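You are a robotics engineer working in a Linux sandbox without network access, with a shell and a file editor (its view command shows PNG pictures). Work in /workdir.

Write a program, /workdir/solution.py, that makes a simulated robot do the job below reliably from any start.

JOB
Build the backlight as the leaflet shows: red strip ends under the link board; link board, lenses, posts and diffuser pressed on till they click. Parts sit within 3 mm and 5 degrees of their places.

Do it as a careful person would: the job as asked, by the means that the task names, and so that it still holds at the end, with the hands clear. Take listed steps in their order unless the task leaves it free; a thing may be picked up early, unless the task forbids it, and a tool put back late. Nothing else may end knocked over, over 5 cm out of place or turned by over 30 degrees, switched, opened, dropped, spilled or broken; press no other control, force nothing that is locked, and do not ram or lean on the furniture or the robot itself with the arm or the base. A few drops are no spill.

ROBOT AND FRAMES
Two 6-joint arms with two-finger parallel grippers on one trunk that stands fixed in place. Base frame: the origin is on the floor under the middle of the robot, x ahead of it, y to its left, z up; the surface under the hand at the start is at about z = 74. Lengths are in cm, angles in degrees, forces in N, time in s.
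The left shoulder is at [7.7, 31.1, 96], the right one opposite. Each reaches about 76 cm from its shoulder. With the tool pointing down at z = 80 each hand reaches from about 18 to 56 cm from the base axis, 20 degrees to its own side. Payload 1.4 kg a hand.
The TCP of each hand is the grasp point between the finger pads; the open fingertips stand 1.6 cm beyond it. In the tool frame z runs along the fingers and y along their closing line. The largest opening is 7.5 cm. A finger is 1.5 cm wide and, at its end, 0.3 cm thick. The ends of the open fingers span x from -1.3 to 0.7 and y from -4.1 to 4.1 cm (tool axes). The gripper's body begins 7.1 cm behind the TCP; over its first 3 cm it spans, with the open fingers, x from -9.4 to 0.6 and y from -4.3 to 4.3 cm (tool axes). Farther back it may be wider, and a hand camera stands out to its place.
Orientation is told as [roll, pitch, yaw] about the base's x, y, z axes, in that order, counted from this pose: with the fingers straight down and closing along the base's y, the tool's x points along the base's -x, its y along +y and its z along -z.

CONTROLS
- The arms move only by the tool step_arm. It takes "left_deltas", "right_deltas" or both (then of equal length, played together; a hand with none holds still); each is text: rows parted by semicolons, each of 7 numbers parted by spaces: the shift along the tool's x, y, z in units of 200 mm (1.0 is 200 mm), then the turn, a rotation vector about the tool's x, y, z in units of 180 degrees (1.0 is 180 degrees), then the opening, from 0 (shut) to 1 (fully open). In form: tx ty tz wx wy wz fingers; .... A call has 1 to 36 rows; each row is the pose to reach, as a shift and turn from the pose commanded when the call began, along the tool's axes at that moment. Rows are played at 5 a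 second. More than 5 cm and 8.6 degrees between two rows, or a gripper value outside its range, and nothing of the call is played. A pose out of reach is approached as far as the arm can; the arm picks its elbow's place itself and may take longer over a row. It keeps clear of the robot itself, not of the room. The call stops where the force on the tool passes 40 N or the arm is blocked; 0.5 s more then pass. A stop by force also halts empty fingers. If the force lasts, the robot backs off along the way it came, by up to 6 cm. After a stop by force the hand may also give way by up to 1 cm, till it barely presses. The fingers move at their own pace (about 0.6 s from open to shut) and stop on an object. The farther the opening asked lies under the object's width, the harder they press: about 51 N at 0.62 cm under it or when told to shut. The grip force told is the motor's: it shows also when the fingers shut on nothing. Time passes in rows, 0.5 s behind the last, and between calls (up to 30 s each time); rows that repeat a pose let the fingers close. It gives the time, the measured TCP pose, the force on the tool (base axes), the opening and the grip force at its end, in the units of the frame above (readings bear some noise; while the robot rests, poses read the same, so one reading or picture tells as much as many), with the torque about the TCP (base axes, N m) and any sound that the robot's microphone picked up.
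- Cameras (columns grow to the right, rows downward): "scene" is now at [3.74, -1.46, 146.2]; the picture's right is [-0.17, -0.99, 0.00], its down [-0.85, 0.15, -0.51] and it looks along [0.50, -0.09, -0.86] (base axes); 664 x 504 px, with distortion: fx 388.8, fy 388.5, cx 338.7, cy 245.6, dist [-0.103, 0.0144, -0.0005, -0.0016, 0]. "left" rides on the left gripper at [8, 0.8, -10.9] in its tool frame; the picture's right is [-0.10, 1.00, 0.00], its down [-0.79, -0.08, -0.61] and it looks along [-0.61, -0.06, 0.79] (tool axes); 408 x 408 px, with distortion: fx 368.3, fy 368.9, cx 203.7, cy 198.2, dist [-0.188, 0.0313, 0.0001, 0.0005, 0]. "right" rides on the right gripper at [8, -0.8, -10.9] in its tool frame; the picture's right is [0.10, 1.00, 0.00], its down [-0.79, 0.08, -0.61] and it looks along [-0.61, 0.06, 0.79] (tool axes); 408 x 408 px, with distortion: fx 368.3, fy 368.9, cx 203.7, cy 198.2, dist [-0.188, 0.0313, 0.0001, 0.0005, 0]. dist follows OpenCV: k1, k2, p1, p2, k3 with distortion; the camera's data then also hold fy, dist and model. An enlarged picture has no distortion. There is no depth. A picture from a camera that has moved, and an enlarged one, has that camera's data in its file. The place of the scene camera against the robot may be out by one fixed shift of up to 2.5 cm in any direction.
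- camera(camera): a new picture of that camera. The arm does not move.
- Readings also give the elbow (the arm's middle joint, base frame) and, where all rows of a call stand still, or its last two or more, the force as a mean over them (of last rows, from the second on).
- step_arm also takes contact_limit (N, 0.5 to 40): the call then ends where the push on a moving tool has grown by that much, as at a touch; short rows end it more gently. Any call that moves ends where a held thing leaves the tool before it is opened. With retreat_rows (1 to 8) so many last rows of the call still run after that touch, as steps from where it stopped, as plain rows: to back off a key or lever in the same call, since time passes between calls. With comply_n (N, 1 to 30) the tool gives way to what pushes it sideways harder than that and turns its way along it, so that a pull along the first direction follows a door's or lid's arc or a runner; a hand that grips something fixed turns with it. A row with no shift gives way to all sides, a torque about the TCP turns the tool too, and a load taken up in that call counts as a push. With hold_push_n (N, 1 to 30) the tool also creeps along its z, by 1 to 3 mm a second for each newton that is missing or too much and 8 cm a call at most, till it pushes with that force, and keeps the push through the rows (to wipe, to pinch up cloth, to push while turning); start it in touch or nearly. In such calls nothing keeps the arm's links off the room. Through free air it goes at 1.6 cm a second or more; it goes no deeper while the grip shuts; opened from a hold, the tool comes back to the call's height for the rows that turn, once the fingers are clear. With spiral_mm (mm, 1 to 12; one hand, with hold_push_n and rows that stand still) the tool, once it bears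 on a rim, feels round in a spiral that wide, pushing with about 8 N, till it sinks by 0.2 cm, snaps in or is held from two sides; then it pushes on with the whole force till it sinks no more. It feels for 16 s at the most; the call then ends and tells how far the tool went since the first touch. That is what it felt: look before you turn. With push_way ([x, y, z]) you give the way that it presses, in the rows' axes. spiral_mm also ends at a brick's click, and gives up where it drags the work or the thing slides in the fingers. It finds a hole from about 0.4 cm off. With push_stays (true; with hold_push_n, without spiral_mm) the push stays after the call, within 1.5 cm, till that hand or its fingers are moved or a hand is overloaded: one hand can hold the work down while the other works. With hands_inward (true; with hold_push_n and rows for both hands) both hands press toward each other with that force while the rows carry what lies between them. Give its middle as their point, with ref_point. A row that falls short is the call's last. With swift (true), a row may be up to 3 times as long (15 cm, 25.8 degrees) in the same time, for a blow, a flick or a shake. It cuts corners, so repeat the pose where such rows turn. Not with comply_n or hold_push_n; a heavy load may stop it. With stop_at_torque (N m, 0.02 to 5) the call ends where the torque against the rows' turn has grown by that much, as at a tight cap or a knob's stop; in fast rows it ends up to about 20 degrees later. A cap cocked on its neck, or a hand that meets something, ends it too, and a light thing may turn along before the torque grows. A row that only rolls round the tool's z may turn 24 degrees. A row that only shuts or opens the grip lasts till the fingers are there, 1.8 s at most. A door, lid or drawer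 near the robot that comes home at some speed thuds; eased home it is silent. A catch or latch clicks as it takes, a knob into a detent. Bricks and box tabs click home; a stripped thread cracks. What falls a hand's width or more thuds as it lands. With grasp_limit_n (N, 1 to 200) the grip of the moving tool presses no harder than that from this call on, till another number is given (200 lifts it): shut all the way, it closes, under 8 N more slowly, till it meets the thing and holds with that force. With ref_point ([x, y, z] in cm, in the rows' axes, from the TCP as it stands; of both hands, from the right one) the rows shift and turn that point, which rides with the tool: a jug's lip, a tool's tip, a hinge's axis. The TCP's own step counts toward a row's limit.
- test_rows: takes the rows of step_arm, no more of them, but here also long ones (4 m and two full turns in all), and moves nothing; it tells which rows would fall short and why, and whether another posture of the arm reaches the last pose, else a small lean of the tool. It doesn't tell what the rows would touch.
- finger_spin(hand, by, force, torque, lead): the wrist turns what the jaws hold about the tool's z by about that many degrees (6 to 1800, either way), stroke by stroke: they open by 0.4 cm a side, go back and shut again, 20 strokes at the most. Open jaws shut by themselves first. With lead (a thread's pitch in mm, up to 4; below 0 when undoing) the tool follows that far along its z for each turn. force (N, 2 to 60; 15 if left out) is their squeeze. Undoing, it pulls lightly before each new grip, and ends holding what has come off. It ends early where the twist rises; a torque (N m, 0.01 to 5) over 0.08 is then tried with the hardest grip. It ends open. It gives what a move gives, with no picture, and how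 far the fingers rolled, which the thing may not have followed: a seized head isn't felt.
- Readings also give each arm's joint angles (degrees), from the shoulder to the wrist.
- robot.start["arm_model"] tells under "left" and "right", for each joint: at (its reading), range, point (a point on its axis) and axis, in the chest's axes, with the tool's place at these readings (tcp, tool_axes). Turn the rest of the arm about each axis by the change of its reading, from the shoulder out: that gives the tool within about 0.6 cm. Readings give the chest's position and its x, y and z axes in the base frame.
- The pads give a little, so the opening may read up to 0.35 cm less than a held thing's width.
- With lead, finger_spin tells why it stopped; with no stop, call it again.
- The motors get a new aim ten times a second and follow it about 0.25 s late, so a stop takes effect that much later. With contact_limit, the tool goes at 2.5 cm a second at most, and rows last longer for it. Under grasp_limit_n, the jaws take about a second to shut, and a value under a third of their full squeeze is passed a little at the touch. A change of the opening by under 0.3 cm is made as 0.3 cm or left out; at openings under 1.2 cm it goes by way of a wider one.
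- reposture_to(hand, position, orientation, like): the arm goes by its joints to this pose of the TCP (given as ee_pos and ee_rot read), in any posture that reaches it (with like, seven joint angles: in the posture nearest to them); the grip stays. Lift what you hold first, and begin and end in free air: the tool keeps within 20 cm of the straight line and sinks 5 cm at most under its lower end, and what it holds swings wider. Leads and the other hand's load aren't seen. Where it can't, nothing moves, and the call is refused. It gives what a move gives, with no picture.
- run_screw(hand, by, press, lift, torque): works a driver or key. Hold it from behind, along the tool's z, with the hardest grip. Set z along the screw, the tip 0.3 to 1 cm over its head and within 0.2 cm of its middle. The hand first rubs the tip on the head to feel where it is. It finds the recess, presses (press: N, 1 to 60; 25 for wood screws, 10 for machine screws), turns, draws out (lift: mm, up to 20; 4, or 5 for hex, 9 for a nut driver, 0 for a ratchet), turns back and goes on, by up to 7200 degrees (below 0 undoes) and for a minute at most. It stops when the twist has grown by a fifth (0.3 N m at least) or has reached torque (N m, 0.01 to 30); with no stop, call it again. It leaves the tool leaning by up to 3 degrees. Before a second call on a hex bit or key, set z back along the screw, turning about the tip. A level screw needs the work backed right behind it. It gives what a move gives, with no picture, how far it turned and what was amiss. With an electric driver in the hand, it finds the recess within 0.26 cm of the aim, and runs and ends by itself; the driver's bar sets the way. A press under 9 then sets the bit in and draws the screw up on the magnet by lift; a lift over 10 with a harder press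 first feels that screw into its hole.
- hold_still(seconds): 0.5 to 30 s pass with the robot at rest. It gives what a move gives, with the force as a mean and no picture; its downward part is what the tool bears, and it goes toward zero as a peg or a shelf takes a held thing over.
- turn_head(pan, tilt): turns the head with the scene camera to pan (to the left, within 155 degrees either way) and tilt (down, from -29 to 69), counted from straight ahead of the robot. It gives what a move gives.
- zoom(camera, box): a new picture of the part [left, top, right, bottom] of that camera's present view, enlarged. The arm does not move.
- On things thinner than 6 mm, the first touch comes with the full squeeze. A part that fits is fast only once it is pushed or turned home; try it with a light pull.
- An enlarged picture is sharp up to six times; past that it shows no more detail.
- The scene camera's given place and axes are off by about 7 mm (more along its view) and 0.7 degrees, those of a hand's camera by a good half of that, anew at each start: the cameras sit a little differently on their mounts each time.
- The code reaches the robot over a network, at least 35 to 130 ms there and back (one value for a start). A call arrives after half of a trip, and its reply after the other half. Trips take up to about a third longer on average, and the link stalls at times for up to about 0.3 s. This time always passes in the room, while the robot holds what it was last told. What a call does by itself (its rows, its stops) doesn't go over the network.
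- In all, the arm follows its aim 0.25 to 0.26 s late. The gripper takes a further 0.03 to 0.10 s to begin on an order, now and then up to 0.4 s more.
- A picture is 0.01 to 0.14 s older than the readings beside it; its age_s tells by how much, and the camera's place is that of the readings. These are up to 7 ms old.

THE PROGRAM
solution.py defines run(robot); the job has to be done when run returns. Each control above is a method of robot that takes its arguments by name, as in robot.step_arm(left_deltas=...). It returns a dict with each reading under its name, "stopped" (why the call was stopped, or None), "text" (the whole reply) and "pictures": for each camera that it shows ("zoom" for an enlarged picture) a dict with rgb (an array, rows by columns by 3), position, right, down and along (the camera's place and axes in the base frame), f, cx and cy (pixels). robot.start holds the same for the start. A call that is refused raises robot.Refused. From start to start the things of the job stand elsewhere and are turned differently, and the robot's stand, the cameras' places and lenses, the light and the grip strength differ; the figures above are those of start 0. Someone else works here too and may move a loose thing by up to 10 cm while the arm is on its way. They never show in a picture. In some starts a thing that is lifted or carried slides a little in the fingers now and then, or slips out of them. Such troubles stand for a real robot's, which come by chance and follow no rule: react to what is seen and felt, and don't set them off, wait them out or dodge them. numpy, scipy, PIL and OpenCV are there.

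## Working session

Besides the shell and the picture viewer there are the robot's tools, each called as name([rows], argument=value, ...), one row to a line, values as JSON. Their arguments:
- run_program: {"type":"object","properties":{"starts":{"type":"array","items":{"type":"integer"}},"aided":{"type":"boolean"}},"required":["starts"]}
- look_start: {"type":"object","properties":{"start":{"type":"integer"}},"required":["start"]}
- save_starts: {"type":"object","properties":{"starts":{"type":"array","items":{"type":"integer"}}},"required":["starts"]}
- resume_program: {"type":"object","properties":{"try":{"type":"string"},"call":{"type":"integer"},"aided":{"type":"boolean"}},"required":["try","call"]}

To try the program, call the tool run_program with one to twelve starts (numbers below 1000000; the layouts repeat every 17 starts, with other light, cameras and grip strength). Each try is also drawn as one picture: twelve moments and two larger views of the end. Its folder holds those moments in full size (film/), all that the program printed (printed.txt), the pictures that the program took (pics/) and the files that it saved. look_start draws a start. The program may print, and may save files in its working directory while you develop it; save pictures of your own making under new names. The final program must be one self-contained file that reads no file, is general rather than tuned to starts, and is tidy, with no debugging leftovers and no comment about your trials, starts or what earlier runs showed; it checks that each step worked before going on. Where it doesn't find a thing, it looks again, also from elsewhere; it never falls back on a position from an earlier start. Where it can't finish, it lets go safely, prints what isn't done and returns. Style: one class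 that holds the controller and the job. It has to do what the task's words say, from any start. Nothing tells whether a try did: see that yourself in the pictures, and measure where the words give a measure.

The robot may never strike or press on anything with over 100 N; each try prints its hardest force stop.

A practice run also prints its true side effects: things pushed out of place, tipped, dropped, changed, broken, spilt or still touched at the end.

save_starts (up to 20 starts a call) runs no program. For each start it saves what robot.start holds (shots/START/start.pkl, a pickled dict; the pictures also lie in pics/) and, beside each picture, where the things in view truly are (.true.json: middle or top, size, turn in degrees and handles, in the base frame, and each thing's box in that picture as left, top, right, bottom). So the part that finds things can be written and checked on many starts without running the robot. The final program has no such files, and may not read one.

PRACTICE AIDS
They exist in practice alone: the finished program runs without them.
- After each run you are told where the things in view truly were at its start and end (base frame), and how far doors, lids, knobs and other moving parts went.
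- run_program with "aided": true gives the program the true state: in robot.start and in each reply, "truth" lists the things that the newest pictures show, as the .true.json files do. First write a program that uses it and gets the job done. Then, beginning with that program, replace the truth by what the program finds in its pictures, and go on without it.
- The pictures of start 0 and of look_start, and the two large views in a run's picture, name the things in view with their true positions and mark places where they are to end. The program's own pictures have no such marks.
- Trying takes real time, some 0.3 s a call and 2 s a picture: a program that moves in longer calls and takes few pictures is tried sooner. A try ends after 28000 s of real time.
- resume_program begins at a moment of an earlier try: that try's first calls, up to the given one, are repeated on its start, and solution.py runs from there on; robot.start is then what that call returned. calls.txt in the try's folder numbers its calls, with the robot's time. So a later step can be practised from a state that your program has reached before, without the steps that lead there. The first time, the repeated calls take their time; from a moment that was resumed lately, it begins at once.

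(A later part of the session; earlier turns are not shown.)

```bash
cd /workdir; cat src/p3*
```

```text
# ---------------------------------------------------------------- the robot

FULL_OPENING = 7.5
STIFFNESS = np.array([1.3, 1.25, 1.5, 0.2, 0.2, 0.2])      # N m per degree
TRAIL = np.array([[0.16, 0.95, 0.33, 0.35, 0.37, 0.33], [0.18, 0.73, 0.3, 0.28, 0.37, 0.3]])    # of a joint, either way
# A joint truly stands off its reading by an offset, by flex under weight, by backlash, and by a drifting rest.
JOINT_ERROR_MEAN = np.array([[0] * 6, [0, 0.05, 0.05, 0.38, 0.2, 0], [0.13, 0.04, 0, 0.02, 0.05, 0.06], [0] * 6])
JOINT_ERROR_SPREAD = np.array([[0.7, 0.7, 0.9, 1.7, 1.4, 2.0], [0.01, 0.03, 0.08, 0.2, 0.5, 0.3],
                               [0.06, 0.03, 0.03, 0.04, 0.05, 0.06], [0.08, 0.06, 0.06, 0.12, 0.12, 0.15]])
BASE_SPREAD = np.array([0.9, 0.4, 0.5, 0.2, 0.6, 0.1])
# Doubts, as spreads of a pose: of a loose part that is not quite where it was, and of a held one.
ASTRAY = np.array([0.6, 0.6, 0.25, 6, 6, 10])
CREPT, SLID = np.array([0.03, 0.01, 0.03, 0.2, 0.6, 0.2]), np.array([0.35, 0.03, 0.35, 2, 10, 2])
DETOUR, DRAG = 8, 5.0    # cost of setting a part down on its way; length of a drag
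PARKED = {"left": pose((26, 43, 100), DOWN), "right": pose((18, -55, 100), spin(-60 * Z) @ DOWN)}
ASIDE = {"left": np.array([38, 30, 92.0]), "right": np.array([36, -50, 92.0])}    # where a hand waits with a part
CLEAR_SPOT = np.array([38.0, 0.0, 0.0])    # a path that would meet a tall thing is bent toward this spot
CRUISE, APPROACH = TABLE + 6, 4.6          # lowest height on the way across; height of the first look over a goal
FARTHEST = 81.0                            # no hand gets to a part that lies farther ahead
HOVER = 0.55                               # height over its entry at which a part is lined up
SIGHT = np.array([-0.45, 0.0, 0.89])       # tool axes: where a hand camera sees well, just ahead of the fingers
TILES = [[u, v, u + 224, v + 170] for v in (100, 250) for u in (30, 235, 440)]    # of the scene camera's view


class Backlight:
    """Controller and job. One Kalman filter holds the errors of arms and cameras and the poses of all parts."""

    def __init__(self, robot):
        self.robot = robot
        self.reply = robot.start
        self.clicks = 0
        self.covariance = np.zeros((0, 0))
        self.nodes, self.numbers = [], itertools.count()
        self.head = self.pan = None
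        self.ground = np.full(MAP_SIZE, TABLE, np.float32)
        self.bare, self.beyond = np.zeros((2, *MAP_SIZE), bool)
        self.arms = {hand: self.new_arm(hand) for hand in SIDE}
        self.seats = seats()
        self.setbacks, self.mishaps, self.detour = [], 0, DETOUR
        self.rolls = itertools.cycle((0, 70, -70))
        self.up_to_date = self.oriented = self.closed = False

    def note(self, text):
        print(f"{self.reply['time_s']:4.0f} s  {text}")

    def call(self, control, **arguments):
        """Calls a control of the robot, keeps its readings and listens for clicks."""
        try:
            reply = getattr(self.robot, control)(**arguments)
        except self.robot.Refused as refusal:
            raise RuntimeError(f"{control} was refused: {refusal}") from refusal
        heard = str(reply.get("heard"))
        self.clicks += ("snap" in heard or "click" in heard) - ("pop" in heard)
        if "left_ee_pos" in reply:
            self.reply = reply
        return reply

    def attempt(self, step, *arguments):
        """Tries a step and notes what goes wrong in it. Tells whether it went through."""
        try:
            step(*arguments)
        except RuntimeError as mishap:
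            self.note(mishap)
            return False
        return True

    # ------------------------------------------------------------ what is known

    def new_node(self, kind, covariance, **fields):
        old, size = len(self.covariance), len(covariance)
        self.covariance = np.pad(self.covariance, (0, size))
        self.covariance[old:, old:] = covariance
        node = Record(number=next(self.numbers), kind=kind, slots=np.arange(old, old + size), **fields)
        self.nodes.append(node)
        return node

    def new_thing(self, kind, local, spread, parent=None):
        return self.new_node(kind, np.diag(np.square(spread)), local=local, parent=parent)

    def new_arm(self, hand):
        tool = self.read_tool(hand)
        joints = solve_joints(hand, tool)
        base = self.new_thing("base", pose(shoulder(hand)), BASE_SPREAD)
        arm = self.new_node("arm", np.diag(JOINT_ERROR_SPREAD.ravel() ** 2), hand=hand, parent=base, joints=joints,
                            aim=joints, aim_known=True, errors=JOINT_ERROR_MEAN.copy(), slack=np.zeros(6),
                            trail=TRAIL.copy(), opening=FULL_OPENING, grasp=None)
        arm.lens = prepare(self.robot.start["pictures"][hand])
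        arm.mount = inverse(tool) @ arm.lens.told
        arm.camera = self.new_thing("camera", arm.mount, [0.3] * 3 + [0.35] * 3, arm)
        return arm

    def forget(self, node):
        keep = np.setdiff1d(np.arange(len(self.covariance)), node.slots)
        self.covariance = self.covariance[np.ix_(keep, keep)]
        self.nodes.remove(node)
        for other in self.nodes:
            other.slots = np.searchsorted(keep, other.slots)

    def loosen(self, node, spread):
        self.covariance[node.slots, node.slots] += np.square(spread)

    def reattach(self, thing, parent, where, spread):
        """Gives a thing a new parent and a pose (in the base frame) that owes nothing to earlier pictures."""
        thing.parent, thing.local = parent, inverse(self.where(parent)) @ where
        self.covariance[thing.slots, :] = self.covariance[:, thing.slots] = 0
        self.loosen(thing, spread)

    def tie(self, thing, witness):
        """A thing on the table whose place was told by a camera or a hand shares that one's error."""
        point = thing.local[:3, 3]
        sight = point - self.where(witness)[:3, 3] if witness.kind == "camera" else Z
        rows = self.sensitivity(witness, point)
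        rows[:3] -= np.outer(sight / sight[2], rows[2])
        rows[3:5] = 0
        shared = rows @ self.covariance
        self.covariance[thing.slots, :] += shared
        self.covariance[:, thing.slots] += shared.T
        self.covariance[np.ix_(thing.slots, thing.slots)] += shared @ rows.T

    def error_terms(self, arm, joints):
        return np.array([np.ones(6), weight_torques(arm.hand, joints), arm.slack, np.ones(6)])

    def joint_errors(self, arm, joints):
        return (arm.errors * self.error_terms(arm, joints)).sum(axis=0)

    def footing(self, arm):
        """Takes the arm's nominal poses to true ones."""
        return arm.parent.local @ pose(-shoulder(arm.hand))

    def true_joints(self, arm, tools):
        return solve_joints(arm.hand, inverse(self.footing(arm)) @ tools)

    def motor_joints(self, arm, tool):
        """The joint readings at which the tool truly has this pose."""
        joints = self.true_joints(arm, tool)
        return joints - self.joint_errors(arm, joints)

    def where(self, node):
        if node is None:
            return np.eye(4)
        if node.kind == "arm":
            return self.footing(node) @ forward(node.hand, node.joints + self.joint_errors(node, node.joints))
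        return self.where(node.parent) @ node.local

    def sensitivity(self, node, point):
        """How a node moves, as a twist about a point, with each unknown of the filter."""
        rows = np.zeros((6, len(self.covariance)))
        while node is not None:
            if node.kind == "arm":
                points, axes, _ = linkage(node.hand, node.joints + self.joint_errors(node, node.joints))
                columns = twist_columns(axes, carry(self.footing(node), points), point)
                rows[:, node.slots] = np.hstack([columns * term for term in self.error_terms(node, node.joints)])
            else:
                axes = self.where(node.parent)[:3, :3]
                rows[:3, node.slots[:3]] = axes
                rows[:, node.slots[3:]] = twist_columns(axes.T, self.where(node)[:3, 3], point)
            node = node.parent
        return rows

    def absorb(self, fit):
        self.loosen(fit.node, fit.doubt)
        gain = self.covariance @ fit.sensitivity.T @ np.linalg.inv(np.eye(6) + fit.information @ fit.spread)
        change = gain @ fit.pull
        self.covariance -= gain @ fit.information @ fit.sensitivity @ self.covariance
        self.covariance = (self.covariance + self.covariance.T) / 2
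        for node in self.nodes:
            if node.kind == "arm":
                node.errors += change[node.slots].reshape(4, 6)
            else:
                node.local = nudged(node.local, change[node.slots])

    # ------------------------------------------------------------ looking

    def things(self, *kinds):
        return [node for node in self.nodes if node.kind in (kinds or SHAPES)]

    def fingers(self, arm, nearer=0.0):
        half = self.reply[arm.hand + "_width"] / 2 - nearer
        return [(FINGERS[side], self.where(arm) @ pose(side * half * Y)) for side in (1, -1)]

    def robot_shapes(self, camera):
        """The shapes of the robot that may hide something from a camera."""
        if camera is not self.head:
            return self.fingers(camera.parent, 0.04) + [(PALM, self.where(camera.parent))]
        found = [(PLATE, np.eye(4))]
        for arm in self.arms.values():
            points = carry(self.footing(arm), linkage(arm.hand, arm.joints)[0])
            found += [(limb, pose(a, swing(Z, b - a))) for limb, a, b in zip(LIMBS, points[1:], points[2:])]
            found += self.fingers(arm) + [(GRIPPER, self.where(arm))]
        return found

    def screens(self, picture, node):
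        """The shapes that may stand between the camera and a thing."""
        eye, found = self.where(picture.camera)[:3, 3], self.robot_shapes(picture.camera)
        sight = unit(self.where(node)[:3, 3] - eye)
        for thing in self.things():
            body, where = SHAPES[thing.kind], self.where(thing)
            if thing is not node and norm(np.cross(where[:3, 3] - eye, sight)) < body.radius + SHAPES[node.kind].radius:
                found.append((body, where))
        return found

    def compare(self, picture, node, doubt=0, body=None, where=None):
        """Matches a node with a picture; doubt is a spread added to its own for this search."""
        finger = body is not None
        body, where = (body, where) if finger else (SHAPES[node.kind], self.where(node))
        camera = self.where(picture.camera) @ picture.turned
        if not inside(picture, project(picture, carry(inverse(camera) @ where, body.edges[::5, :3]))).any():
            return None
        rows = self.sensitivity(node, where[:3, 3]) - self.sensitivity(picture.camera, where[:3, 3])
        doubt = np.zeros(len(node.slots)) + doubt
        own = rows[:, node.slots] * doubt
        spread = rows @ self.covariance @ rows.T + own @ own.T + np.diag([0.015] * 3 + [0.06] * 3) ** 2
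        fit = match(picture, camera, body, where, spread, [] if finger else self.screens(picture, node))
        if fit:
            fit.node, fit.doubt, fit.sensitivity, fit.spread = node, doubt, rows, spread
            if node.kind == "lens" and node.parent is None and not right_way_up(picture, camera, nudged(where, fit.twist)):
                fit.share *= 0.6
            if node.kind == "board":    # its shaded sides seldom show
                fit.share *= 1.15
        return fit

    def observe(self, picture, node, doubt=0, least=0.62, **finger):
        """Takes in what a picture shows of a node. Tells whether it is there, or None where it is out of sight."""
        fit = self.compare(picture, node, doubt, **finger)
        if not fit or fit.count < 24:
            return None
        if fit.share < least or fit.surprise > 30:
            return False
        self.absorb(fit)
        return True

    def snap(self, arm, point=None, half=95):
        """A picture of a hand's camera: its whole view, or enlarged round a point."""
        if point is None:
            picture = self.call("camera", camera=arm.hand)["pictures"][arm.hand]
        else:
            pixel = project(arm.lens, carry(inverse(self.where(arm.camera)), point))
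            pixel = np.clip(pixel, half, arm.lens.size - 1 - half).astype(int).tolist()
            box_ = [middle + side * half for side in (-1, 1) for middle in pixel]
            picture = self.call("zoom", camera=arm.hand, box=box_)["pictures"]["zoom"]
        picture = prepare(picture)
        picture.camera, picture.turned = arm.camera, np.eye(4)
        return picture

    def take_in(self, picture, but=None):
        """Observes the things in a picture, the large ones first, and drops small ones that are plainly not there."""
        for thing in sorted(self.things(), key=lambda thing: (thing is not self.pan, -SHAPES[thing.kind].radius)):
            if thing is not but and self.observe(picture, thing) is False and thing.kind in ROUND and not thing.parent:
                if self.observe(picture, thing, ASTRAY, least=0.7) is False:
                    self.forget(thing)
                    self.up_to_date &= self.missing(thing.kind) <= 0

    def look_at(self, arm, thing, point=None, half=95):
        """Takes in a new picture, with one thing last. Tells whether that one is there, or None."""
        picture = self.snap(arm, point, half)
        self.take_in(picture, thing)
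        return picture, self.observe(picture, thing)

    # ------------------------------------------------------------ moving

    def read_tool(self, hand):
        turn = Rotation.from_euler("xyz", self.reply[hand + "_ee_rot"], degrees=True).as_matrix()
        return pose(self.reply[hand + "_ee_pos"], turn @ DOWN)

    def track(self, arm, joints):
        """Takes new joint readings: backlash is taken up, and the drifting errors lose their memory."""
        change = joints - arm.joints
        arm.joints, arm.slack = joints, np.clip(arm.slack - change / 0.2, -1, 1)
        kept = np.exp(-np.minimum(abs(change), 0.5) / 3 - norm(change) / 40)
        slots = arm.slots[-6:]
        arm.errors[-1] *= kept
        self.covariance[slots, :] *= kept[:, None]
        self.covariance[:, slots] *= kept
        self.covariance[slots, slots] += (1 - kept ** 2) * JOINT_ERROR_SPREAD[-1] ** 2

    def play(self, arm, path):
        """Plays joint aims, one to a row."""
        for first in range(0, len(path), 36):
            rows, back = path[first:first + 36], inverse(forward(arm.hand, arm.aim))
            steps = [back @ forward(arm.hand, joints) for joints in rows]
            numbers = [(*step[:3, 3] / 20, *spin_of(step) / 180, arm.opening / FULL_OPENING) for step in steps]
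            text = ";".join(" ".join(f"{number:.6f}" for number in row) for row in numbers)
            reply = self.call("step_arm", **{arm.hand + "_deltas": text})
            stop = reply["stopped"] or ("out of reach" in reply["text"] and "a pose is out of reach")
            joints = solve_joints(arm.hand, self.read_tool(arm.hand))
            if len(rows) > 1:
                self.track(arm, joints - rows[-1] + rows[-2])
            self.track(arm, joints)
            arm.aim = rows[-1]
            if stop:    # both arms then aim at where they are
                for each in self.arms.values():
                    each.aim, each.aim_known = each.joints, False
                raise RuntimeError(f"the {arm.hand} arm stopped: {stop}")

    def rows_along(self, arm, corners, pace=1.0):
        """Rows along a line of joint aims, easing in and out."""
        corners = np.array([arm.aim, *corners])
        tools = [forward(arm.hand, joints) for joints in corners]
        lengths = [max(norm(b[:3, 3] - a[:3, 3]) / 4.2, norm(spin_of(inverse(a) @ b)) / 7.4, abs(step).max() / 9, 1e-6)
                   for a, b, step in zip(tools, tools[1:], np.diff(corners, axis=0))]
        along = np.r_[0, np.cumsum(lengths)] / pace
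        count = int(np.ceil(along[-1] + min(2, 3 * along[-1])))
        speeds = np.minimum(1, 0.35 * np.minimum(np.arange(count) + 1, count - np.arange(count)))
        while speeds.sum() < along[-1] and count > 1:
            speeds = np.insert(speeds, len(speeds) // 2, 1)
        marks = np.cumsum(speeds) / speeds.sum() * along[-1]
        return list(np.array([np.interp(marks, along, column) for column in corners.T]).T)

    def reach(self, arm, goal, via=(), pace=1.0, free=True):
        """Brings the joint readings to a goal, aiming past it by what each joint trails."""
        before, last_leg = arm.joints, goal - (via[-1] if len(via) else arm.joints)
        way = (last_leg > 0).astype(int)
        ahead = arm.trail[way, range(6)]
        aim = np.where(abs(last_leg) > 0.04, goal + np.sign(last_leg) * ahead, goal if len(via) else arm.aim)
        rows = self.rows_along(arm, np.clip([*via, aim], JOINT_LOW + 0.3, JOINT_HIGH - 0.3), pace)
        self.play(arm, rows + rows[-1:])
        if free and not len(via):
            slid = (arm.joints - before) * np.sign(last_leg) > 0.08
            surplus = np.clip((arm.aim - arm.joints) * np.sign(last_leg), -0.3, TRAIL[0] + 0.7) - ahead
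            arm.trail[way, range(6)] += np.where(slid, 0.3 * surplus, 0.6 * np.maximum(surplus, 0) * (abs(last_leg) > 0.04))

    def glide(self, arm, tool, pace=0.6, free=True):
        """A straight move of the tool to a true pose; a free one gives way to the robot's plate."""
        start, points = self.where(arm), self.bulk(arm)
        twist = twist_to(tool, start)
        tools = np.array([nudged(start, twist * part) for part in np.linspace(0, 1, 13)])
        if free and overreach(tools[1:], points).max() > 0.3:
            tools = skirting(tools, points)
        else:
            tools = tools[::12 // min(int(norm(twist[:3]) / 3) + 1, 4)]
        *via, goal = (self.motor_joints(arm, step) for step in tools[1:])
        self.reach(arm, goal, via, pace, free)

    def bulk(self, arm):
        """Points round a hand and what it holds, in the tool's frame."""
        if not arm.grasp:
            return hand_points(arm.opening)
        thing = arm.grasp.thing
        return np.vstack([hand_points(arm.grasp.width), carry(thing.local, SHAPES[thing.kind].points)])

    def travel(self, arm, tool):
        """Up, across and down to a true pose, round the robot's plate and the tall things."""
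        self.regain_aim(arm)
        points = self.bulk(arm)
        tool = shifted(tool, overreach(tool, points) * X)
        start, goal = self.true_joints(arm, np.array([self.where(arm), tool]))
        count = int(abs(goal - start).max() / 6) + 1
        step = twist_to(tool, self.where(arm))
        if norm(step * (1, 1, 0, 0.2, 0.2, 0.2)) < 2:
            return self.glide(arm, tool) if norm(step) > 0.01 else None
        tools = self.footing(arm) @ [forward(arm.hand, joints) for joints in np.linspace(start, goal, count + 1)]
        tools[:, 2, 3] = np.linspace(tools[0, 2, 3], tools[-1, 2, 3], count + 1)
        lifts = np.maximum(CRUISE - carry_each(tools, points)[..., 2].min(axis=1), 0)
        tools[:, 2, 3] += lifts
        ways, bends = unit((CLEAR_SPOT - tools[:, :3, 3]) * (1, 0.5, 0)), np.zeros(count + 1)
        for _ in range(14):
            bends[1:-1] += (clearance(self.ground, shifted(tools, ways * bends[:, None]), points) < 0)[1:-1]
        bends[1:-1] = np.max([bends[1:-1] + 1.5 * (bends[1:-1] > 0), bends[:-2] - 1, bends[2:] - 1], axis=0)
        via = [self.motor_joints(arm, step) for step in skirting(shifted(tools, ways * bends[:, None]), points, 2)]
        return self.reach(arm, self.motor_joints(arm, tool), via[int(lifts[0] < 0.3):len(via) - int(lifts[-1] < 0.3)])

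    def park(self, arm):
        """Takes a hand out of the way of the other one and of the scene camera."""
        now, goal = self.where(arm), PARKED[arm.hand]
        if arm.grasp:
            turn = heading(ASIDE[arm.hand] - shoulder(arm.hand)) - SIDE[arm.hand] * arm.joints[0]
            goal = pose(ASIDE[arm.hand], spin(turn * Z) @ now[:3, :3])
        if norm(goal[:3, 3] - now[:3, 3]) > 4:
            self.travel(arm, goal)

    def park_both(self):
        for arm in self.arms.values():
            self.park(arm)

    def go(self, arm, tool):
        """Travels to a true pose, with the other hand out of the way."""
        for other in self.arms.values():
            if other is not arm:
                self.park(other)
        self.travel(arm, tool)

    def regain_aim(self, arm):
        """After a stop the robot's own aim is unknown; a move by joints, in free air, sets it anew."""
        if not arm.aim_known:
            joints = np.clip(arm.joints, JOINT_LOW + 2, JOINT_HIGH - 2)
            tool = shifted(forward(arm.hand, joints), 0.5 * Z)
            turn = Rotation.from_matrix(tool[:3, :3] @ DOWN).as_euler("xyz", degrees=True)
            self.call("reposture_to", hand=arm.hand, position=tool[:3, 3].tolist(), orientation=turn.tolist(),
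                      like=list(self.reply[arm.hand + "_joint angles"]))
            arm.aim, arm.aim_known = solve_joints(arm.hand, tool), True
            self.track(arm, solve_joints(arm.hand, self.read_tool(arm.hand)))

    def grip(self, arm, opening, rows=4):
        arm.opening = float(np.clip(opening, 0, FULL_OPENING))
        self.play(arm, [arm.aim] * rows)
        return self.reply[arm.hand + "_width"]

    def levers(self, arm, point):
        points, axes, _ = linkage(arm.hand, arm.joints + self.joint_errors(arm, arm.joints))
        return twist_columns(axes, carry(self.footing(arm), points), point)

    def trim(self, arm, point, miss, drop=0.0):
        """Takes out a small level miss of a point by the wrist alone, while the shoulder may lower it."""
        levers = self.levers(arm, point)
        rows = levers[[0, 1, 5], 3:] * [[1], [1], [0.1]]
        change = np.linalg.solve(rows.T @ rows + 1e-4 * np.eye(3), rows.T @ (miss[0], miss[1], 0.1 * miss[5]))
        self.reach(arm, arm.joints + np.r_[0, -drop / levers[2, 1], 0, change], pace=0.4 if drop else 1, free=not drop)

    def lowered(self, arm, where, drop):
        """Where a pose that rides with the hand gets to when the shoulder alone lowers it."""
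        lever = self.levers(arm, where[:3, 3])[:, 1]
        return nudged(where, -drop * lever / lever[2])

    def loaded(self, arm, force):
        """How far the soft joints must aim past their places for the fingertips to press down with a force."""
        lever = self.levers(arm, carry(self.where(arm), 1.3 * Z))[2]
        bends = -force * lever * 180 / np.pi / 100 / STIFFNESS
        return bends + np.clip(bends, -TRAIL[0], TRAIL[1])

    def push(self, arm, force, rows=3):
        path = self.rows_along(arm, [arm.joints + self.loaded(arm, force)], 0.5)
        self.play(arm, path + path[-1:] * rows)
```

```bash
cd /workdir; cat src/p4*
```

```text
    # ------------------------------------------------------------ finding things

    def loose(self, *kinds):
        return [thing for thing in self.things(*kinds) if thing.parent is None]

    def missing(self, kind):
        return COUNT[kind] - len(self.things(kind))

    def heights(self, *but):
        """A map of how high things stand on the table."""
        heights = self.ground.copy()
        for thing in self.things():
            if thing not in but and thing.parent not in self.arms.values():
                stamp(heights, SHAPES[thing.kind], self.where(thing))
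        return heights

    def lens_of(self, picture):
        return self.where(picture.camera) @ picture.turned

    def spot(self, plan, pixels, height):
        """The points at a height that pixels of a plan show."""
        camera = self.lens_of(plan)
        rays = np.insert((pixels - plan.centre) / plan.focal, 2, 1, axis=-1) @ camera[:3, :3].T
        return camera[:3, 3] + rays * (height - camera[2, 3]) / rays[..., 2:]

    def table_spots(self, plan):
        return self.spot(plan, np.dstack(np.meshgrid(*map(np.arange, plan.size))), TABLE)

    def covered(self, plan, things, swell=0.0, shapes=()):
        """The pixels of a plan that some things, or other shapes, cover."""
        mask, view = np.zeros(plan.size[::-1], np.uint8), inverse(self.lens_of(plan))
        for body, where in [*shapes, *((SHAPES[thing.kind], self.where(thing)) for thing in things)]:
            paint(mask, plan, body, view @ where, swell / plan.cell)
        return mask > 0

    def plan_of(self, pictures, camera, low, high, cell):
        plan = from_above(pictures, self.where(camera), low, high, cell)
        plan.camera = camera
        plan.seen &= ~self.covered(plan, (), 0.1, self.robot_shapes(camera))
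        return plan

    def rests(self, plan, kind, pixel, anchor, axes, heights):
        """Guesses at a part, turned about like this, whose anchor point shows at a pixel: kind, pose and spread."""
        body, level = SHAPES[kind], TABLE + 0.5
        for _ in range(2):
            start = pose(self.spot(plan, pixel, level) - axes @ anchor, axes)
            level = carry(settle(body, start, heights), anchor)[2]
        poses = []
        for shift in 0.3 * np.array([0 * X, X, -X, Y, -Y]):
            where = settle(body, shifted(start, shift), heights)
            where = shifted(where, self.spot(plan, pixel, carry(where, anchor)[2]) - carry(where, anchor))
            if all(abs(carry(where, body.corners) - carry(other, body.corners))[:, 2].max() > 0.15 for other in poses):
                poses.append(where)
        reach = np.maximum(abs((body.corners - body.middle) @ axes.T).max(axis=0), 0.9)
        for where in poses:
            flat = np.ptp(body.corners @ (where[2, :3] - axes[2])) < 0.15
            play = (0.03 if level < TABLE + 0.9 else 0.08) if flat else 0.3 if len(poses) > 1 else 0.08
            yield kind, where, np.array([0.3, 0.3, play, *np.degrees([*(0.6 * play / reach[1::-1]), 0.3 / reach.max()])])

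    def posit(self, plan, guess):
        """Enters a guess among the things. The pan is never entered twice: it is moved, with all that sits in it."""
        kind, where, spread = guess
        thing = self.pan if kind == "pan" and self.pan else self.new_thing(kind, where, spread)
        self.reattach(thing, None, where, spread)
        self.tie(thing, plan.camera)
        return thing

    def adopt(self, plan, guesses, least, enough=0.9):
        """Matches guesses with a plan, and keeps the best if that much of its outline is found."""
        best = None
        for guess in guesses:
            thing = self.posit(plan, guess)
            fit = self.compare(plan, thing)
            if thing is not self.pan:
                self.forget(thing)
            merit = fit.share - 0.004 * fit.surprise if fit and fit.count >= 24 else 0
            merit -= 0.14 * (guess[0] == "lens" and abs(guess[1][2, 2]) < 0.5)    # a lens seldom lies on its side
            self.log("guess", guess[0], guess[1][:3, 3], angle(guess[1][:3, 2], Z), merit)
            if merit > least:
                best, least = guess, merit
            if merit > enough:
                break
        if best is None:
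            return None
        thing = self.posit(plan, best)
        self.observe(plan, thing, least=0)
        return thing

    def large_guesses(self, plan, kind, pixel, yaw):
        height = PATTERNS[kind][0]
        if kind in ("pan", "mat", "rack"):
            place = self.spot(plan, pixel, TABLE + height) - height * Z
            for turn in (yaw, yaw + 180) if kind == "pan" else (yaw,):
                yield kind, pose(place, spin(turn * Z)), np.array([0.6, 0.6, 0.02, 0.08, 0.08, 2])
            return
        heights = self.heights(*self.loose("lens", "post"))
        for roll in (0, 90, -90, 180) if kind == "board" else (0,):
            yield from self.rests(plan, kind, pixel, height * Z, spin(yaw * Z) @ spin(roll * Y), heights)

    def find_large(self, plan, kind):
        """Looks for one more thing of a kind by its pattern of colours."""
        known = self.loose(kind) + [seat.thing for seat in self.seats if seat.thing]
        free = plan.seen & (table_top(plan)[1] if kind == "pan" else ~self.covered(plan, known, 0.2))
        masks = {name: mask & free for name, mask in colours(plan.rgb).items()}
        for score, pixel, yaw in pattern_peaks(masks, plan.cell, PATTERNS[kind][1], 4, 6):
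            self.log("peak", kind, score)
            if score > 0.2:
                thing = self.adopt(plan, self.large_guesses(plan, kind, pixel, yaw), 0.6, 0.9 + (kind == "pan"))
                if thing:
                    return thing
        return None

    def small_guesses(self, plan, blot, heights):
        """Ways in which a lens or a post may lie at a pale blot, the likeliest first."""
        sizes, ways = np.linalg.eigh(np.cov(blot.T))
        yaw = heading(ways[:, 1] * (1, -1))
        posts = [("post", yaw, 90), ("post", yaw + 180, 90), ("post", 0, 0)]
        lenses = [("lens", 0, 0), ("lens", 0, 180), ("lens", yaw + 90, 90), ("lens", yaw - 90, 90)]
        for kind, turn, tilt in lenses + posts if sizes[1] < 1.9 * sizes[0] else posts + lenses:
            if self.missing(kind) > -2:
                axes = spin(turn * Z) @ spin(tilt * Y)
                yield from self.rests(plan, kind, blot.mean(axis=0), SHAPES[kind].middle, axes, heights)

    def find_small(self, plan):
        """Looks for lenses and posts among the pale blots of a plan."""
        scale = 1 / plan.cell
        red, _, blue = cv2.split(cv2.GaussianBlur(plan.rgb, (0, 0), 0.08 * scale))
        free = plan.seen & ~self.covered(plan, self.things("diffuser", "board", "lens", "post") + self.loose("strip"), 0.2)
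        pale = red - cv2.morphologyEx(red, cv2.MORPH_OPEN, np.ones((int(2.6 * scale) | 1,) * 2, np.uint8)) > 45
        strips = self.covered(plan, self.things("strip"), 0.2) & free
        floor = self.covered(plan, (), 0, [(PAN_MOUTH, self.where(self.pan))]) & free & ~strips
        if floor.any():
            pale[floor] = blue[floor] > 1.13 * np.percentile(blue[floor], 65)
        if strips.any():    # on a white strip a lens stands out by its tint
            tint = (blue / (red + 1))[strips]
            pale[strips] = tint > 1.045 * np.median(tint)
        pale &= (red > 115) & colours(plan.rgb)["plain"] & free & ~height_at(self.beyond, self.table_spots(plan))
        pale = cv2.morphologyEx(pale.astype(np.uint8), cv2.MORPH_OPEN, disc(0.3 * scale))
        pale = cv2.morphologyEx(pale, cv2.MORPH_CLOSE, disc(scale))
        heights = cv2.morphologyEx(self.heights(*self.things("lens", "post")), cv2.MORPH_OPEN, np.ones((5, 5), np.uint8))
        for _ in range(25):
            _, density, _, peak = cv2.minMaxLoc(cv2.GaussianBlur(pale.astype(np.float32), (0, 0), 0.5 * scale))
            if density < 0.55:
                break
            near = cv2.circle(np.zeros_like(pale), peak, int(2 * scale), 1, -1) & pale
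            labels = cv2.connectedComponents(near)[1]
            blot = np.argwhere(labels == labels[peak[::-1]] if labels[peak[::-1]] else near)[:, ::-1]
            self.log("blot", density, len(blot) / scale ** 2)
            thing = self.adopt(plan, self.small_guesses(plan, blot, heights), 0.66) if len(blot) < 8 * scale ** 2 else None
            pale[self.covered(plan, [thing] if thing else (), 0.2)] = 0
            cv2.circle(pale, peak, int(0.9 * scale), 0, -1)

    def chart(self, plan):
        """Maps the bare table, what lies beyond it, and the tall things behind the parts."""
        blue, table = table_top(plan)
        other = plan.seen & ~blue & ~self.covered(plan, self.things(), 0.5, [(PAN_MOUTH, self.where(self.pan))])
        other = cv2.morphologyEx(other.astype(np.uint8), cv2.MORPH_OPEN, disc(2.5 / plan.cell))
        other = cv2.morphologyEx(other, cv2.MORPH_CLOSE, np.ones((int(4 / plan.cell) | 1,) * 2, np.uint8)) > 0
        spots = self.table_spots(plan)
        tall = other & ((spots[..., 0] > 52) | (spots[..., 1] > 46))
        floor = cv2.dilate(np.uint8(colours(plan.rgb)["light"] & plan.seen & ~table), disc(1 / plan.cell)) > 0
        cells = np.dstack([*(MAP_CORNER[:, None, None] + CELL * np.indices(MAP_SIZE)), np.full(MAP_SIZE, TABLE)])
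        pixels = np.clip(project(plan, carry(inverse(self.lens_of(plan)), cells)), 0, plan.size - 1).astype(int)
        self.bare, self.beyond, tall = (mask[pixels[..., 1], pixels[..., 0]]
                                        for mask in (table & ~other, tall | floor | (spots[..., 0] > FARTHEST), tall))
        self.ground = np.float32(TABLE + 20 * tall)

    def overview(self):
        """A plan of the whole table from the scene camera, with the hands out of the way."""
        self.park_both()
        tiles = [prepare(self.call("zoom", camera="scene", box=tile)["pictures"]["zoom"]) for tile in TILES]
        self.head = self.head or self.new_thing("camera", tiles[0].told, [1.2] * 3 + [0.5] * 3)
        return self.plan_of(tiles, self.head, (14, -78), (84, 66), 0.1)

    def find_pan(self, plan):
        """Makes sure of the pan's place. Tells whether it is new."""
        if self.pan and self.observe(plan, self.pan, (0.05, 0.05, 0, 0, 0, 0.2), least=0.72) is not False:
            return False
        before = self.pan.local if self.pan else None
        pan = self.find_large(plan, "pan")
        if not pan and before is None:
            raise RuntimeError("the pan is not in view")
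        if not pan:
            self.posit(plan, ("pan", before, (0.3, 0.3, 0.02, 0.08, 0.08, 1)))
        self.pan = pan or self.pan
        return before is None or norm(twist_to(self.pan.local, before)[:2]) > 0.3

    def survey(self):
        """Brings the list of things in line with what the scene camera shows. Tells whether the pan has moved."""
        plan = self.overview()
        moved = self.find_pan(plan)
        for thing in self.loose():
            if thing is not self.pan and self.observe(plan, thing, least=0.8) is False:
                self.forget(thing)
        for kind in ("mat", "rack", "diffuser", "strip", "board"):
            while self.missing(kind) and self.find_large(plan, kind):
                pass
        if not self.holder():
            self.chart(plan)
        self.find_small(plan)
        self.up_to_date = True
        return moved

    def viewpoint(self, arm, target, turn):
        """The easiest tool pose, rolled by a turn, from which a hand's camera looks at a point."""
        tools, costs = [], []
        for lean, side, distance in itertools.product(range(-30, 41, 10), (-20, 0, 20), (23, 28, 34)):
            axes = spin(heading(target - shoulder(arm.hand)) * Z) @ spin(-lean * Y) @ spin(side * X) @ spin(turn * Z) @ DOWN
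            tools.append(pose(target - axes @ (distance * SIGHT + arm.mount[:3, 3]), axes))
            costs.append(distance / 4 + (angle(axes @ SIGHT, -Z) / 25) ** 2)
        tools, points = np.array(tools), hand_points(FULL_OPENING)
        costs += self.effort(arm, tools)
        costs[(overreach(shifted(tools, -2 * X), points) > 0) | (clearance(self.ground, tools, points) < 7)] = np.inf
        return tools[costs.argmin()] if np.isfinite(costs.min()) else None

    def rummage(self, arm, picture, target):
        """Looks for parts that are not on the list in a picture of a hand's camera."""
        plan = self.plan_of([picture], arm.camera, target[:2] - 16, target[:2] + 16, 0.07)
        for kind in ("strip", "board"):
            if self.missing(kind):
                self.find_large(plan, kind)
        self.find_small(plan)

    def peer(self, target, turn, thing=None):
        """Looks at a spot with the nearer hand's camera; a thing that is said to lie there is found anew."""
        arm = self.arms["left" if target[1] > 0 else "right"]
        tool = self.viewpoint(arm, target, turn)
        if tool is not None:
            arm.opening = FULL_OPENING
            self.go(arm, tool)
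            picture = self.snap(arm)
            if thing:
                self.forget(thing)
            self.take_in(picture)
            self.rummage(arm, picture, target)

    def search(self, kind):
        """Looks over the table with the hands' cameras for a part that the scene camera does not show."""
        spots = [self.where(self.pan)[:3, 3]]
        spots += [np.array([x, y, TABLE]) for x in (24, 42, 58) for y in (-45, -25, -5, 15, 35)]
        for target, turn in itertools.product(spots, (-70, 70)):
            if not self.loose(kind):
                self.peer(target, turn)

    def calibrate(self, arm):
        """Learns an arm's errors from views of its own fingers and of the pan. Tells whether the pan was seen."""
        seen = 0
        for turn, opening in ((-60, 7.5), (60, 2), (0, 4.5)):
            tool = self.viewpoint(arm, self.where(self.pan)[:3, 3], turn)
            if tool is not None:
                arm.opening = opening
                self.go(arm, tool)
                picture = self.snap(arm)
                for finger in range(2):
                    body, where = self.fingers(arm)[finger]
                    self.observe(picture, arm, body=body, where=where)
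                if self.observe(picture, self.pan):
                    seen += 1
                    self.take_in(picture, self.pan)
        return seen > 1

    def log(self, *words):
        pass
```

```bash
cd /workdir; cat src/p5* src/p7*
```

```text
    # ------------------------------------------------------------ planning

    def holder(self):
        return next((arm for arm in self.arms.values() if arm.grasp), None)

    def effort(self, arm, tools):
        return strain(arm.hand, self.true_joints(arm, tools), tools)

    def visit_costs(self, arm, tools, heights=None, points=None):
        """The cost of coming down to each tool pose: infinite where the hand can't, or would meet something."""
        costs = self.effort(arm, tools)
        index = np.flatnonzero(np.isfinite(costs))
        barred = joint_margin(self.true_joints(arm, shifted(tools[index], APPROACH * Z))) < 0.5
        near = tools[index, 0, 3] < PLATE_FRONT + 17
        low, close, above = (overreach(shifted(tools[index[near]], rise * Z), hand_points(2.5)) for rise in (-0.3, 1.5, APPROACH))
        costs[index[near]] += above
        barred[near] |= low + close > 0
        if heights is not None:
            overlap = -clearance(heights, tools[index], points)
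            costs[index] += 30 * np.maximum(overlap - 0.05, 0)
            barred |= overlap > 0.25
        costs[index[barred]] = np.inf
        for failed in self.setbacks:
            apart, alike = norm(tools[:, :3, 3] - failed[:3, 3]), (tools[:, :3, :3] * failed[:3, :3]).sum(axis=1)
            costs += 3 * (apart < 9) * (alike[:, 1] ** 2 > 0.9) + 3 * (apart < 2) * (alike[:, 2] > 0.98)
        return costs

    def picks(self, thing, where):
        """The grasps that the arms can reach on a part that lies like this."""
        heights = self.heights(thing)
        found, options = grasps(thing.kind, where, heights), []
        for arm in self.arms.values() if found else ():
            costs = self.visit_costs(arm, where @ np.array([grasp.hold for grasp in found]))
            options += [Record(**vars(grasp), arm=arm, thing=thing, heights=heights, effort=grasp.cost + cost)
                        for grasp, cost in zip(found, costs) if np.isfinite(cost)]
        return options

    def candidates(self, kind):
        """The grasps on the loose parts of a kind; parts that lie in the pan come first."""
        options = {False: [], True: []}
        for thing in self.loose(kind):
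            in_pan = (abs(carry(inverse(self.where(self.pan)), self.where(thing)[:3, 3])[:2]) < (14, 9)).all()
            options[in_pan] += self.picks(thing, self.where(thing))
        return options[True] or options[False]

    def seat_plan(self, grasp, seat):
        """The cost of taking a part to its seat with a grasp, and the best of the part's turns there."""
        ways = SYMMETRY[seat.kind]
        tools = self.where(self.pan) @ seat.local @ ways @ grasp.hold
        costs = 1.5 * self.visit_costs(grasp.arm, tools, grasp.heights, hand_points(grasp.width + 0.5, grasp.width))
        return costs.min(), ways[costs.argmin()]

    def free_places(self, seat, heights):
        """Places where a part may be left on its way to a seat, with a cost for each."""
        heights = np.where(self.bare, heights, TABLE + 20)
        edges = cv2.morphologyEx(heights, cv2.MORPH_GRADIENT, np.ones((3, 3), np.uint8)) > 0.2
        room = cv2.distanceTransform(np.uint8(~edges), cv2.DIST_L2, 3) * CELL
        spots = MAP_CORNER + 10 * CELL * np.argwhere(self.bare[::10, ::10])
        goal = carry(self.where(self.pan), seat.local[:3, 3])
        next_hand = min(SIDE, key=lambda hand: norm(shoulder(hand) - goal))
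        costs = ((norm(spots - shoulder(next_hand)[:2]) - 38) / 9) ** 2 + np.maximum(30 - spots[:, 0], 0)
        costs += 10 / np.clip(height_at(room, spots), 1, 6) if seat.kind in ROUND else 1
        best = np.argsort(costs)[:800]
        places = shifted(np.tile(turns(30), (len(best), 1, 1)), np.repeat(np.c_[spots[best], 0 * best], 12, axis=0))
        places[:, 2, 3] = beds(seat.kind, places, heights)
        safe = np.isfinite(places[:, 2, 3])
        return Record(poses=places[safe], costs=np.repeat(costs[best], 12)[safe])

    def rest_plans(self, grasp, places, limit=np.inf):
        """Ways to set a part down from a grasp, so that it stands better or lies nearer; the best first."""
        options = []
        for poise in poises(grasp.thing.kind, grasp.hold, grasp.width + 0.8)[:6]:
            if poise.cost > limit:
                break
            tools, rests = places.poses @ poise.tool, places.poses @ poise.rest
            best = np.argsort(places.costs + self.visit_costs(grasp.arm, tools))[:150]
            costs = self.visit_costs(grasp.arm, tools[best], grasp.heights, hand_points(grasp.width + 0.8))
            options += [Record(tool=tools[k], rest=rests[k], flips=poise.flips, cost=cost + poise.cost + places.costs[k])
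                        for k, cost in zip(best, costs) if np.isfinite(cost)]
        return sorted(options, key=lambda option: option.cost)

    def best_grasp(self, options, seat, by_stages=True):
        """The grasp that gets a part to a seat most easily, at once or by way of a resting place."""
        best, least, places = None, np.inf, {}
        options = sorted(options, key=lambda grasp: grasp.effort)
        for grasp in options:
            if grasp.effort < least:
                grasp.total = grasp.effort + self.seat_plan(grasp, seat)[0]
                best, least = (grasp, grasp.total) if grasp.total < least else (best, least)
        for grasp in options if by_stages else ():
            ahead = grasp.effort + self.detour
            if ahead < least:
                key = grasp.thing.number
                places[key] = places.get(key) or self.free_places(seat, grasp.heights)
                plans = self.rest_plans(grasp, places[key], least - ahead)
                if plans and ahead + plans[0].cost < least:
                    best = grasp
                    grasp.total = least = ahead + plans[0].cost
        return best

    def best_rest(self, grasp, seat):
        """The way to set a held part down from which it gets on best, or None."""
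        tried = []
        for plan in self.rest_plans(grasp, self.free_places(seat, grasp.heights)):
            if all(norm(twist_to(plan.rest, other.rest) * (1, 1, 1, 0.1, 0.1, 0.06)) > 3.5 for other in tried):
                onward = self.best_grasp(self.picks(grasp.thing, plan.rest), seat, plan.flips > 0)
                plan.total = plan.cost + (onward.total if onward else 100)
                tried.append(plan)
            if len(tried) >= (4 if any(other.total < 100 for other in tried) else 10):
                break
        return min(tried, key=lambda plan: plan.total, default=None)

    def drag_plans(self, thing):
        """Ways to slide a part with the closed fingertips to where it can be pinched."""
        body, where, points = SHAPES[thing.kind], self.where(thing), hand_points(0)
        heights, all_heights, middle = self.heights(thing), self.heights(), carry(where, body.middle)
        for degrees in range(0, 360, 30):
            way = spin(degrees * Z) @ X
            path = np.array([shifted(where, way * length) for length in np.linspace(0.5, DRAG, 10)])
            if clearance(heights, path, body.points).min() < -0.15 or not height_at(self.bare, middle + DRAG * way):
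                continue
            onward = min((grasp.effort for grasp in self.picks(thing, path[-1])), default=np.inf)
            rear = min(((middle - carry(where, body.corners)) @ way).max(), 5)
            for arm in self.arms.values() if np.isfinite(onward) else ():
                tools, costs = [], []
                for lean, roll, back in itertools.product(range(-30, 67, 6), range(-90, 91, 45), (1.1, 0.5, 0.1, -0.3)):
                    axes = spin(heading(middle - shoulder(arm.hand)) * Z) @ spin(-lean * Y) @ spin(roll * Z) @ DOWN
                    tip = axes @ points[(points[:24] @ axes[2]).argmin()]
                    tools.append(pose(middle - (rear + back) * way - tip, axes))
                    costs.append(onward - 8 * back)
                tools = np.array(tools)
                tools[:, 2, 3] -= np.minimum(clearance(all_heights, tools, points), clearance(heights, tools, points) - 0.25)
                costs += self.visit_costs(arm, tools) + self.visit_costs(arm, shifted(tools, DRAG * way), heights, points)
                costs[clearance(all_heights, shifted(tools, way), points) > 0.1] = np.inf
                if np.isfinite(costs.min()):
                    yield Record(arm=arm, thing=thing, way=way, cost=costs.min(), hold=inverse(where) @ tools[costs.argmin()])

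    # ------------------------------------------------------------ the job

    def get_bearings(self):
        """Finds the things, and learns how arms and cameras truly stand."""
        self.call("turn_head", pan=0, tilt=58)
        self.survey()
        for _ in range(3):
            seen = [self.calibrate(arm) for arm in self.arms.values()]
            if not self.survey() and all(seen):
                break
            for arm in self.arms.values():
                self.loosen(arm, JOINT_ERROR_SPREAD.ravel())
                self.loosen(arm.parent, BASE_SPREAD)
        self.oriented = True

    def recover(self):
        """After a mishap: frees the hands from the work, and notes a part that has been lost."""
        for arm in self.arms.values():
            width = self.reply[arm.hand + "_width"]
            if arm.grasp and width < arm.grasp.width - 0.5:
                self.forget(arm.grasp.thing)
                arm.grasp, self.up_to_date = None, False
            if not arm.grasp and arm.opening < width + 0.3:
                self.grip(arm, width + 0.8)
            low = carry(self.where(arm), self.bulk(arm))[:, 2].min()
            if low < TABLE + 4.2:
                self.lift(arm, TABLE + 4.8 - low)

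    def advance(self, seat):
        """Does the next thing that brings a part nearer to a seat."""
        if not self.up_to_date:
            self.survey()
        arm = self.holder()
        if arm:
            grasp = arm.grasp
            grasp.heights = self.heights()
            cost, turn = self.seat_plan(grasp, seat)
            plan = self.best_rest(grasp, seat) if cost > self.detour else None
            self.log("holding", cost, plan and (plan.cost, plan.total, plan.flips, plan.rest[:3, 3]))
            if plan and plan.total + self.detour - DETOUR / 2 < cost:
                return self.put_down(arm, plan)
            return self.install(arm, seat, turn) if np.isfinite(cost) else self.unload()
        if not self.loose(seat.kind):
            self.survey()
            self.search(seat.kind)
        grasp = self.best_grasp(self.candidates(seat.kind), seat)
        if grasp:
            self.log("pick", seat.kind, grasp.arm.hand, self.where(grasp.thing)[:3, 3], grasp.effort, grasp.total, grasp.width,
                     grasp.hold[:3, 3], angle((self.where(grasp.thing) @ grasp.hold)[:3, 2], -Z), grasp.thin)
            return self.pick(grasp)
        plans = [plan for thing in self.loose(seat.kind) for plan in self.drag_plans(thing)]
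        if plans:
            return self.drag(min(plans, key=lambda plan: plan.cost))
        for thing in self.loose(seat.kind)[:1]:
            self.peer(self.where(thing)[:3, 3], next(self.rolls), thing)
        raise RuntimeError(f"no {seat.kind} can be reached")

    def persist(self, what, done, step, *arguments):
        """Repeats a step, through some mishaps, till something is done."""
        self.setbacks, self.mishaps, self.detour = [], 0, DETOUR
        for _ in range(30):
            if not self.attempt(step, *arguments):
                self.mishaps += 1
                self.attempt(self.recover)
            if done():
                return
            if self.mishaps > 9:
                break
        raise RuntimeError(f"gave up on {what}")

    def fill(self, seat):
        self.persist(f"a {seat.kind}", lambda: seat.thing, self.advance, seat)

    def inspect(self):
        """Makes sure that the parts put in so far are on their places, before the next one covers them."""
        self.survey()
        picture = self.view_of_pan()
        self.observe(picture, self.pan)
        self.log("inspect", [(seat.kind[0], *(lambda f: (round(f.share, 2), f.count, round(f.surprise)) if f else ())(self.compare(picture, seat.thing))) for seat in self.seats if seat.thing])
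        for seat in self.seats:
            if seat.thing and self.observe(picture, seat.thing, least=0.7 if seat.kind == "strip" else 0.4) is False:
                self.note(f"a {seat.kind} has left its place")
                self.forget(seat.thing)
                seat.thing, self.up_to_date = None, False

    def close_cover(self):
        """Presses the diffuser home: in its middle, else along its frame."""
        self.park_both()
        self.check_seat(self.seats[-1], self.view_of_pan())
        self.closed = any(self.press_on(spot) for spot in COVER_SPOTS)
        if not self.closed:
            raise RuntimeError("the diffuser did not click")

    def next_seat(self):
        return next((seat for seat in self.seats if not seat.thing), None)

    def assemble(self):
        self.persist("finding the things", lambda: self.oriented, self.get_bearings)
        for _ in range(len(self.seats) + 8):
            if self.next_seat() and self.next_seat().kind in ("board", "diffuser"):
                self.attempt(self.inspect)
            if self.next_seat():
                self.fill(self.next_seat())
            elif not self.attempt(self.close_cover):
                self.recover()
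            if self.closed:
                return

    def unload(self):
        """Lays a part that is still in a hand on a free place, as it hangs in the fingers."""
        arm = self.holder()
        if arm:
            thing, heights = arm.grasp.thing, self.heights()
            places = self.free_places(next(seat for seat in self.seats if seat.kind == thing.kind), heights)
            tools = self.where(arm)[None]
            if len(places.poses):
                tools = places.poses @ pose(axes=self.where(thing)[:3, :3]) @ inverse(thing.local)
            tools[:, 2, 3] -= clearance(heights, tools, self.bulk(arm))
            tool = tools[self.visit_costs(arm, tools).argmin()]
            self.go(arm, shifted(tool, APPROACH * Z))
            self.glide(arm, tool, free=False)
            self.let_go(arm, 1.2)
            self.forget(thing)
            self.up_to_date = False
            self.lift(arm)

    def build(self):
        self.attempt(self.assemble)
        for step in (self.recover, self.unload, self.recover, self.park_both):
            self.attempt(step)
        undone = [seat.kind for seat in self.seats if not seat.thing] + ["the diffuser's click"] * (not self.closed)
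        self.note("not done: " + ", ".join(undone) if undone else "the backlight is built")


def run(robot):
    Backlight(robot).build()
```

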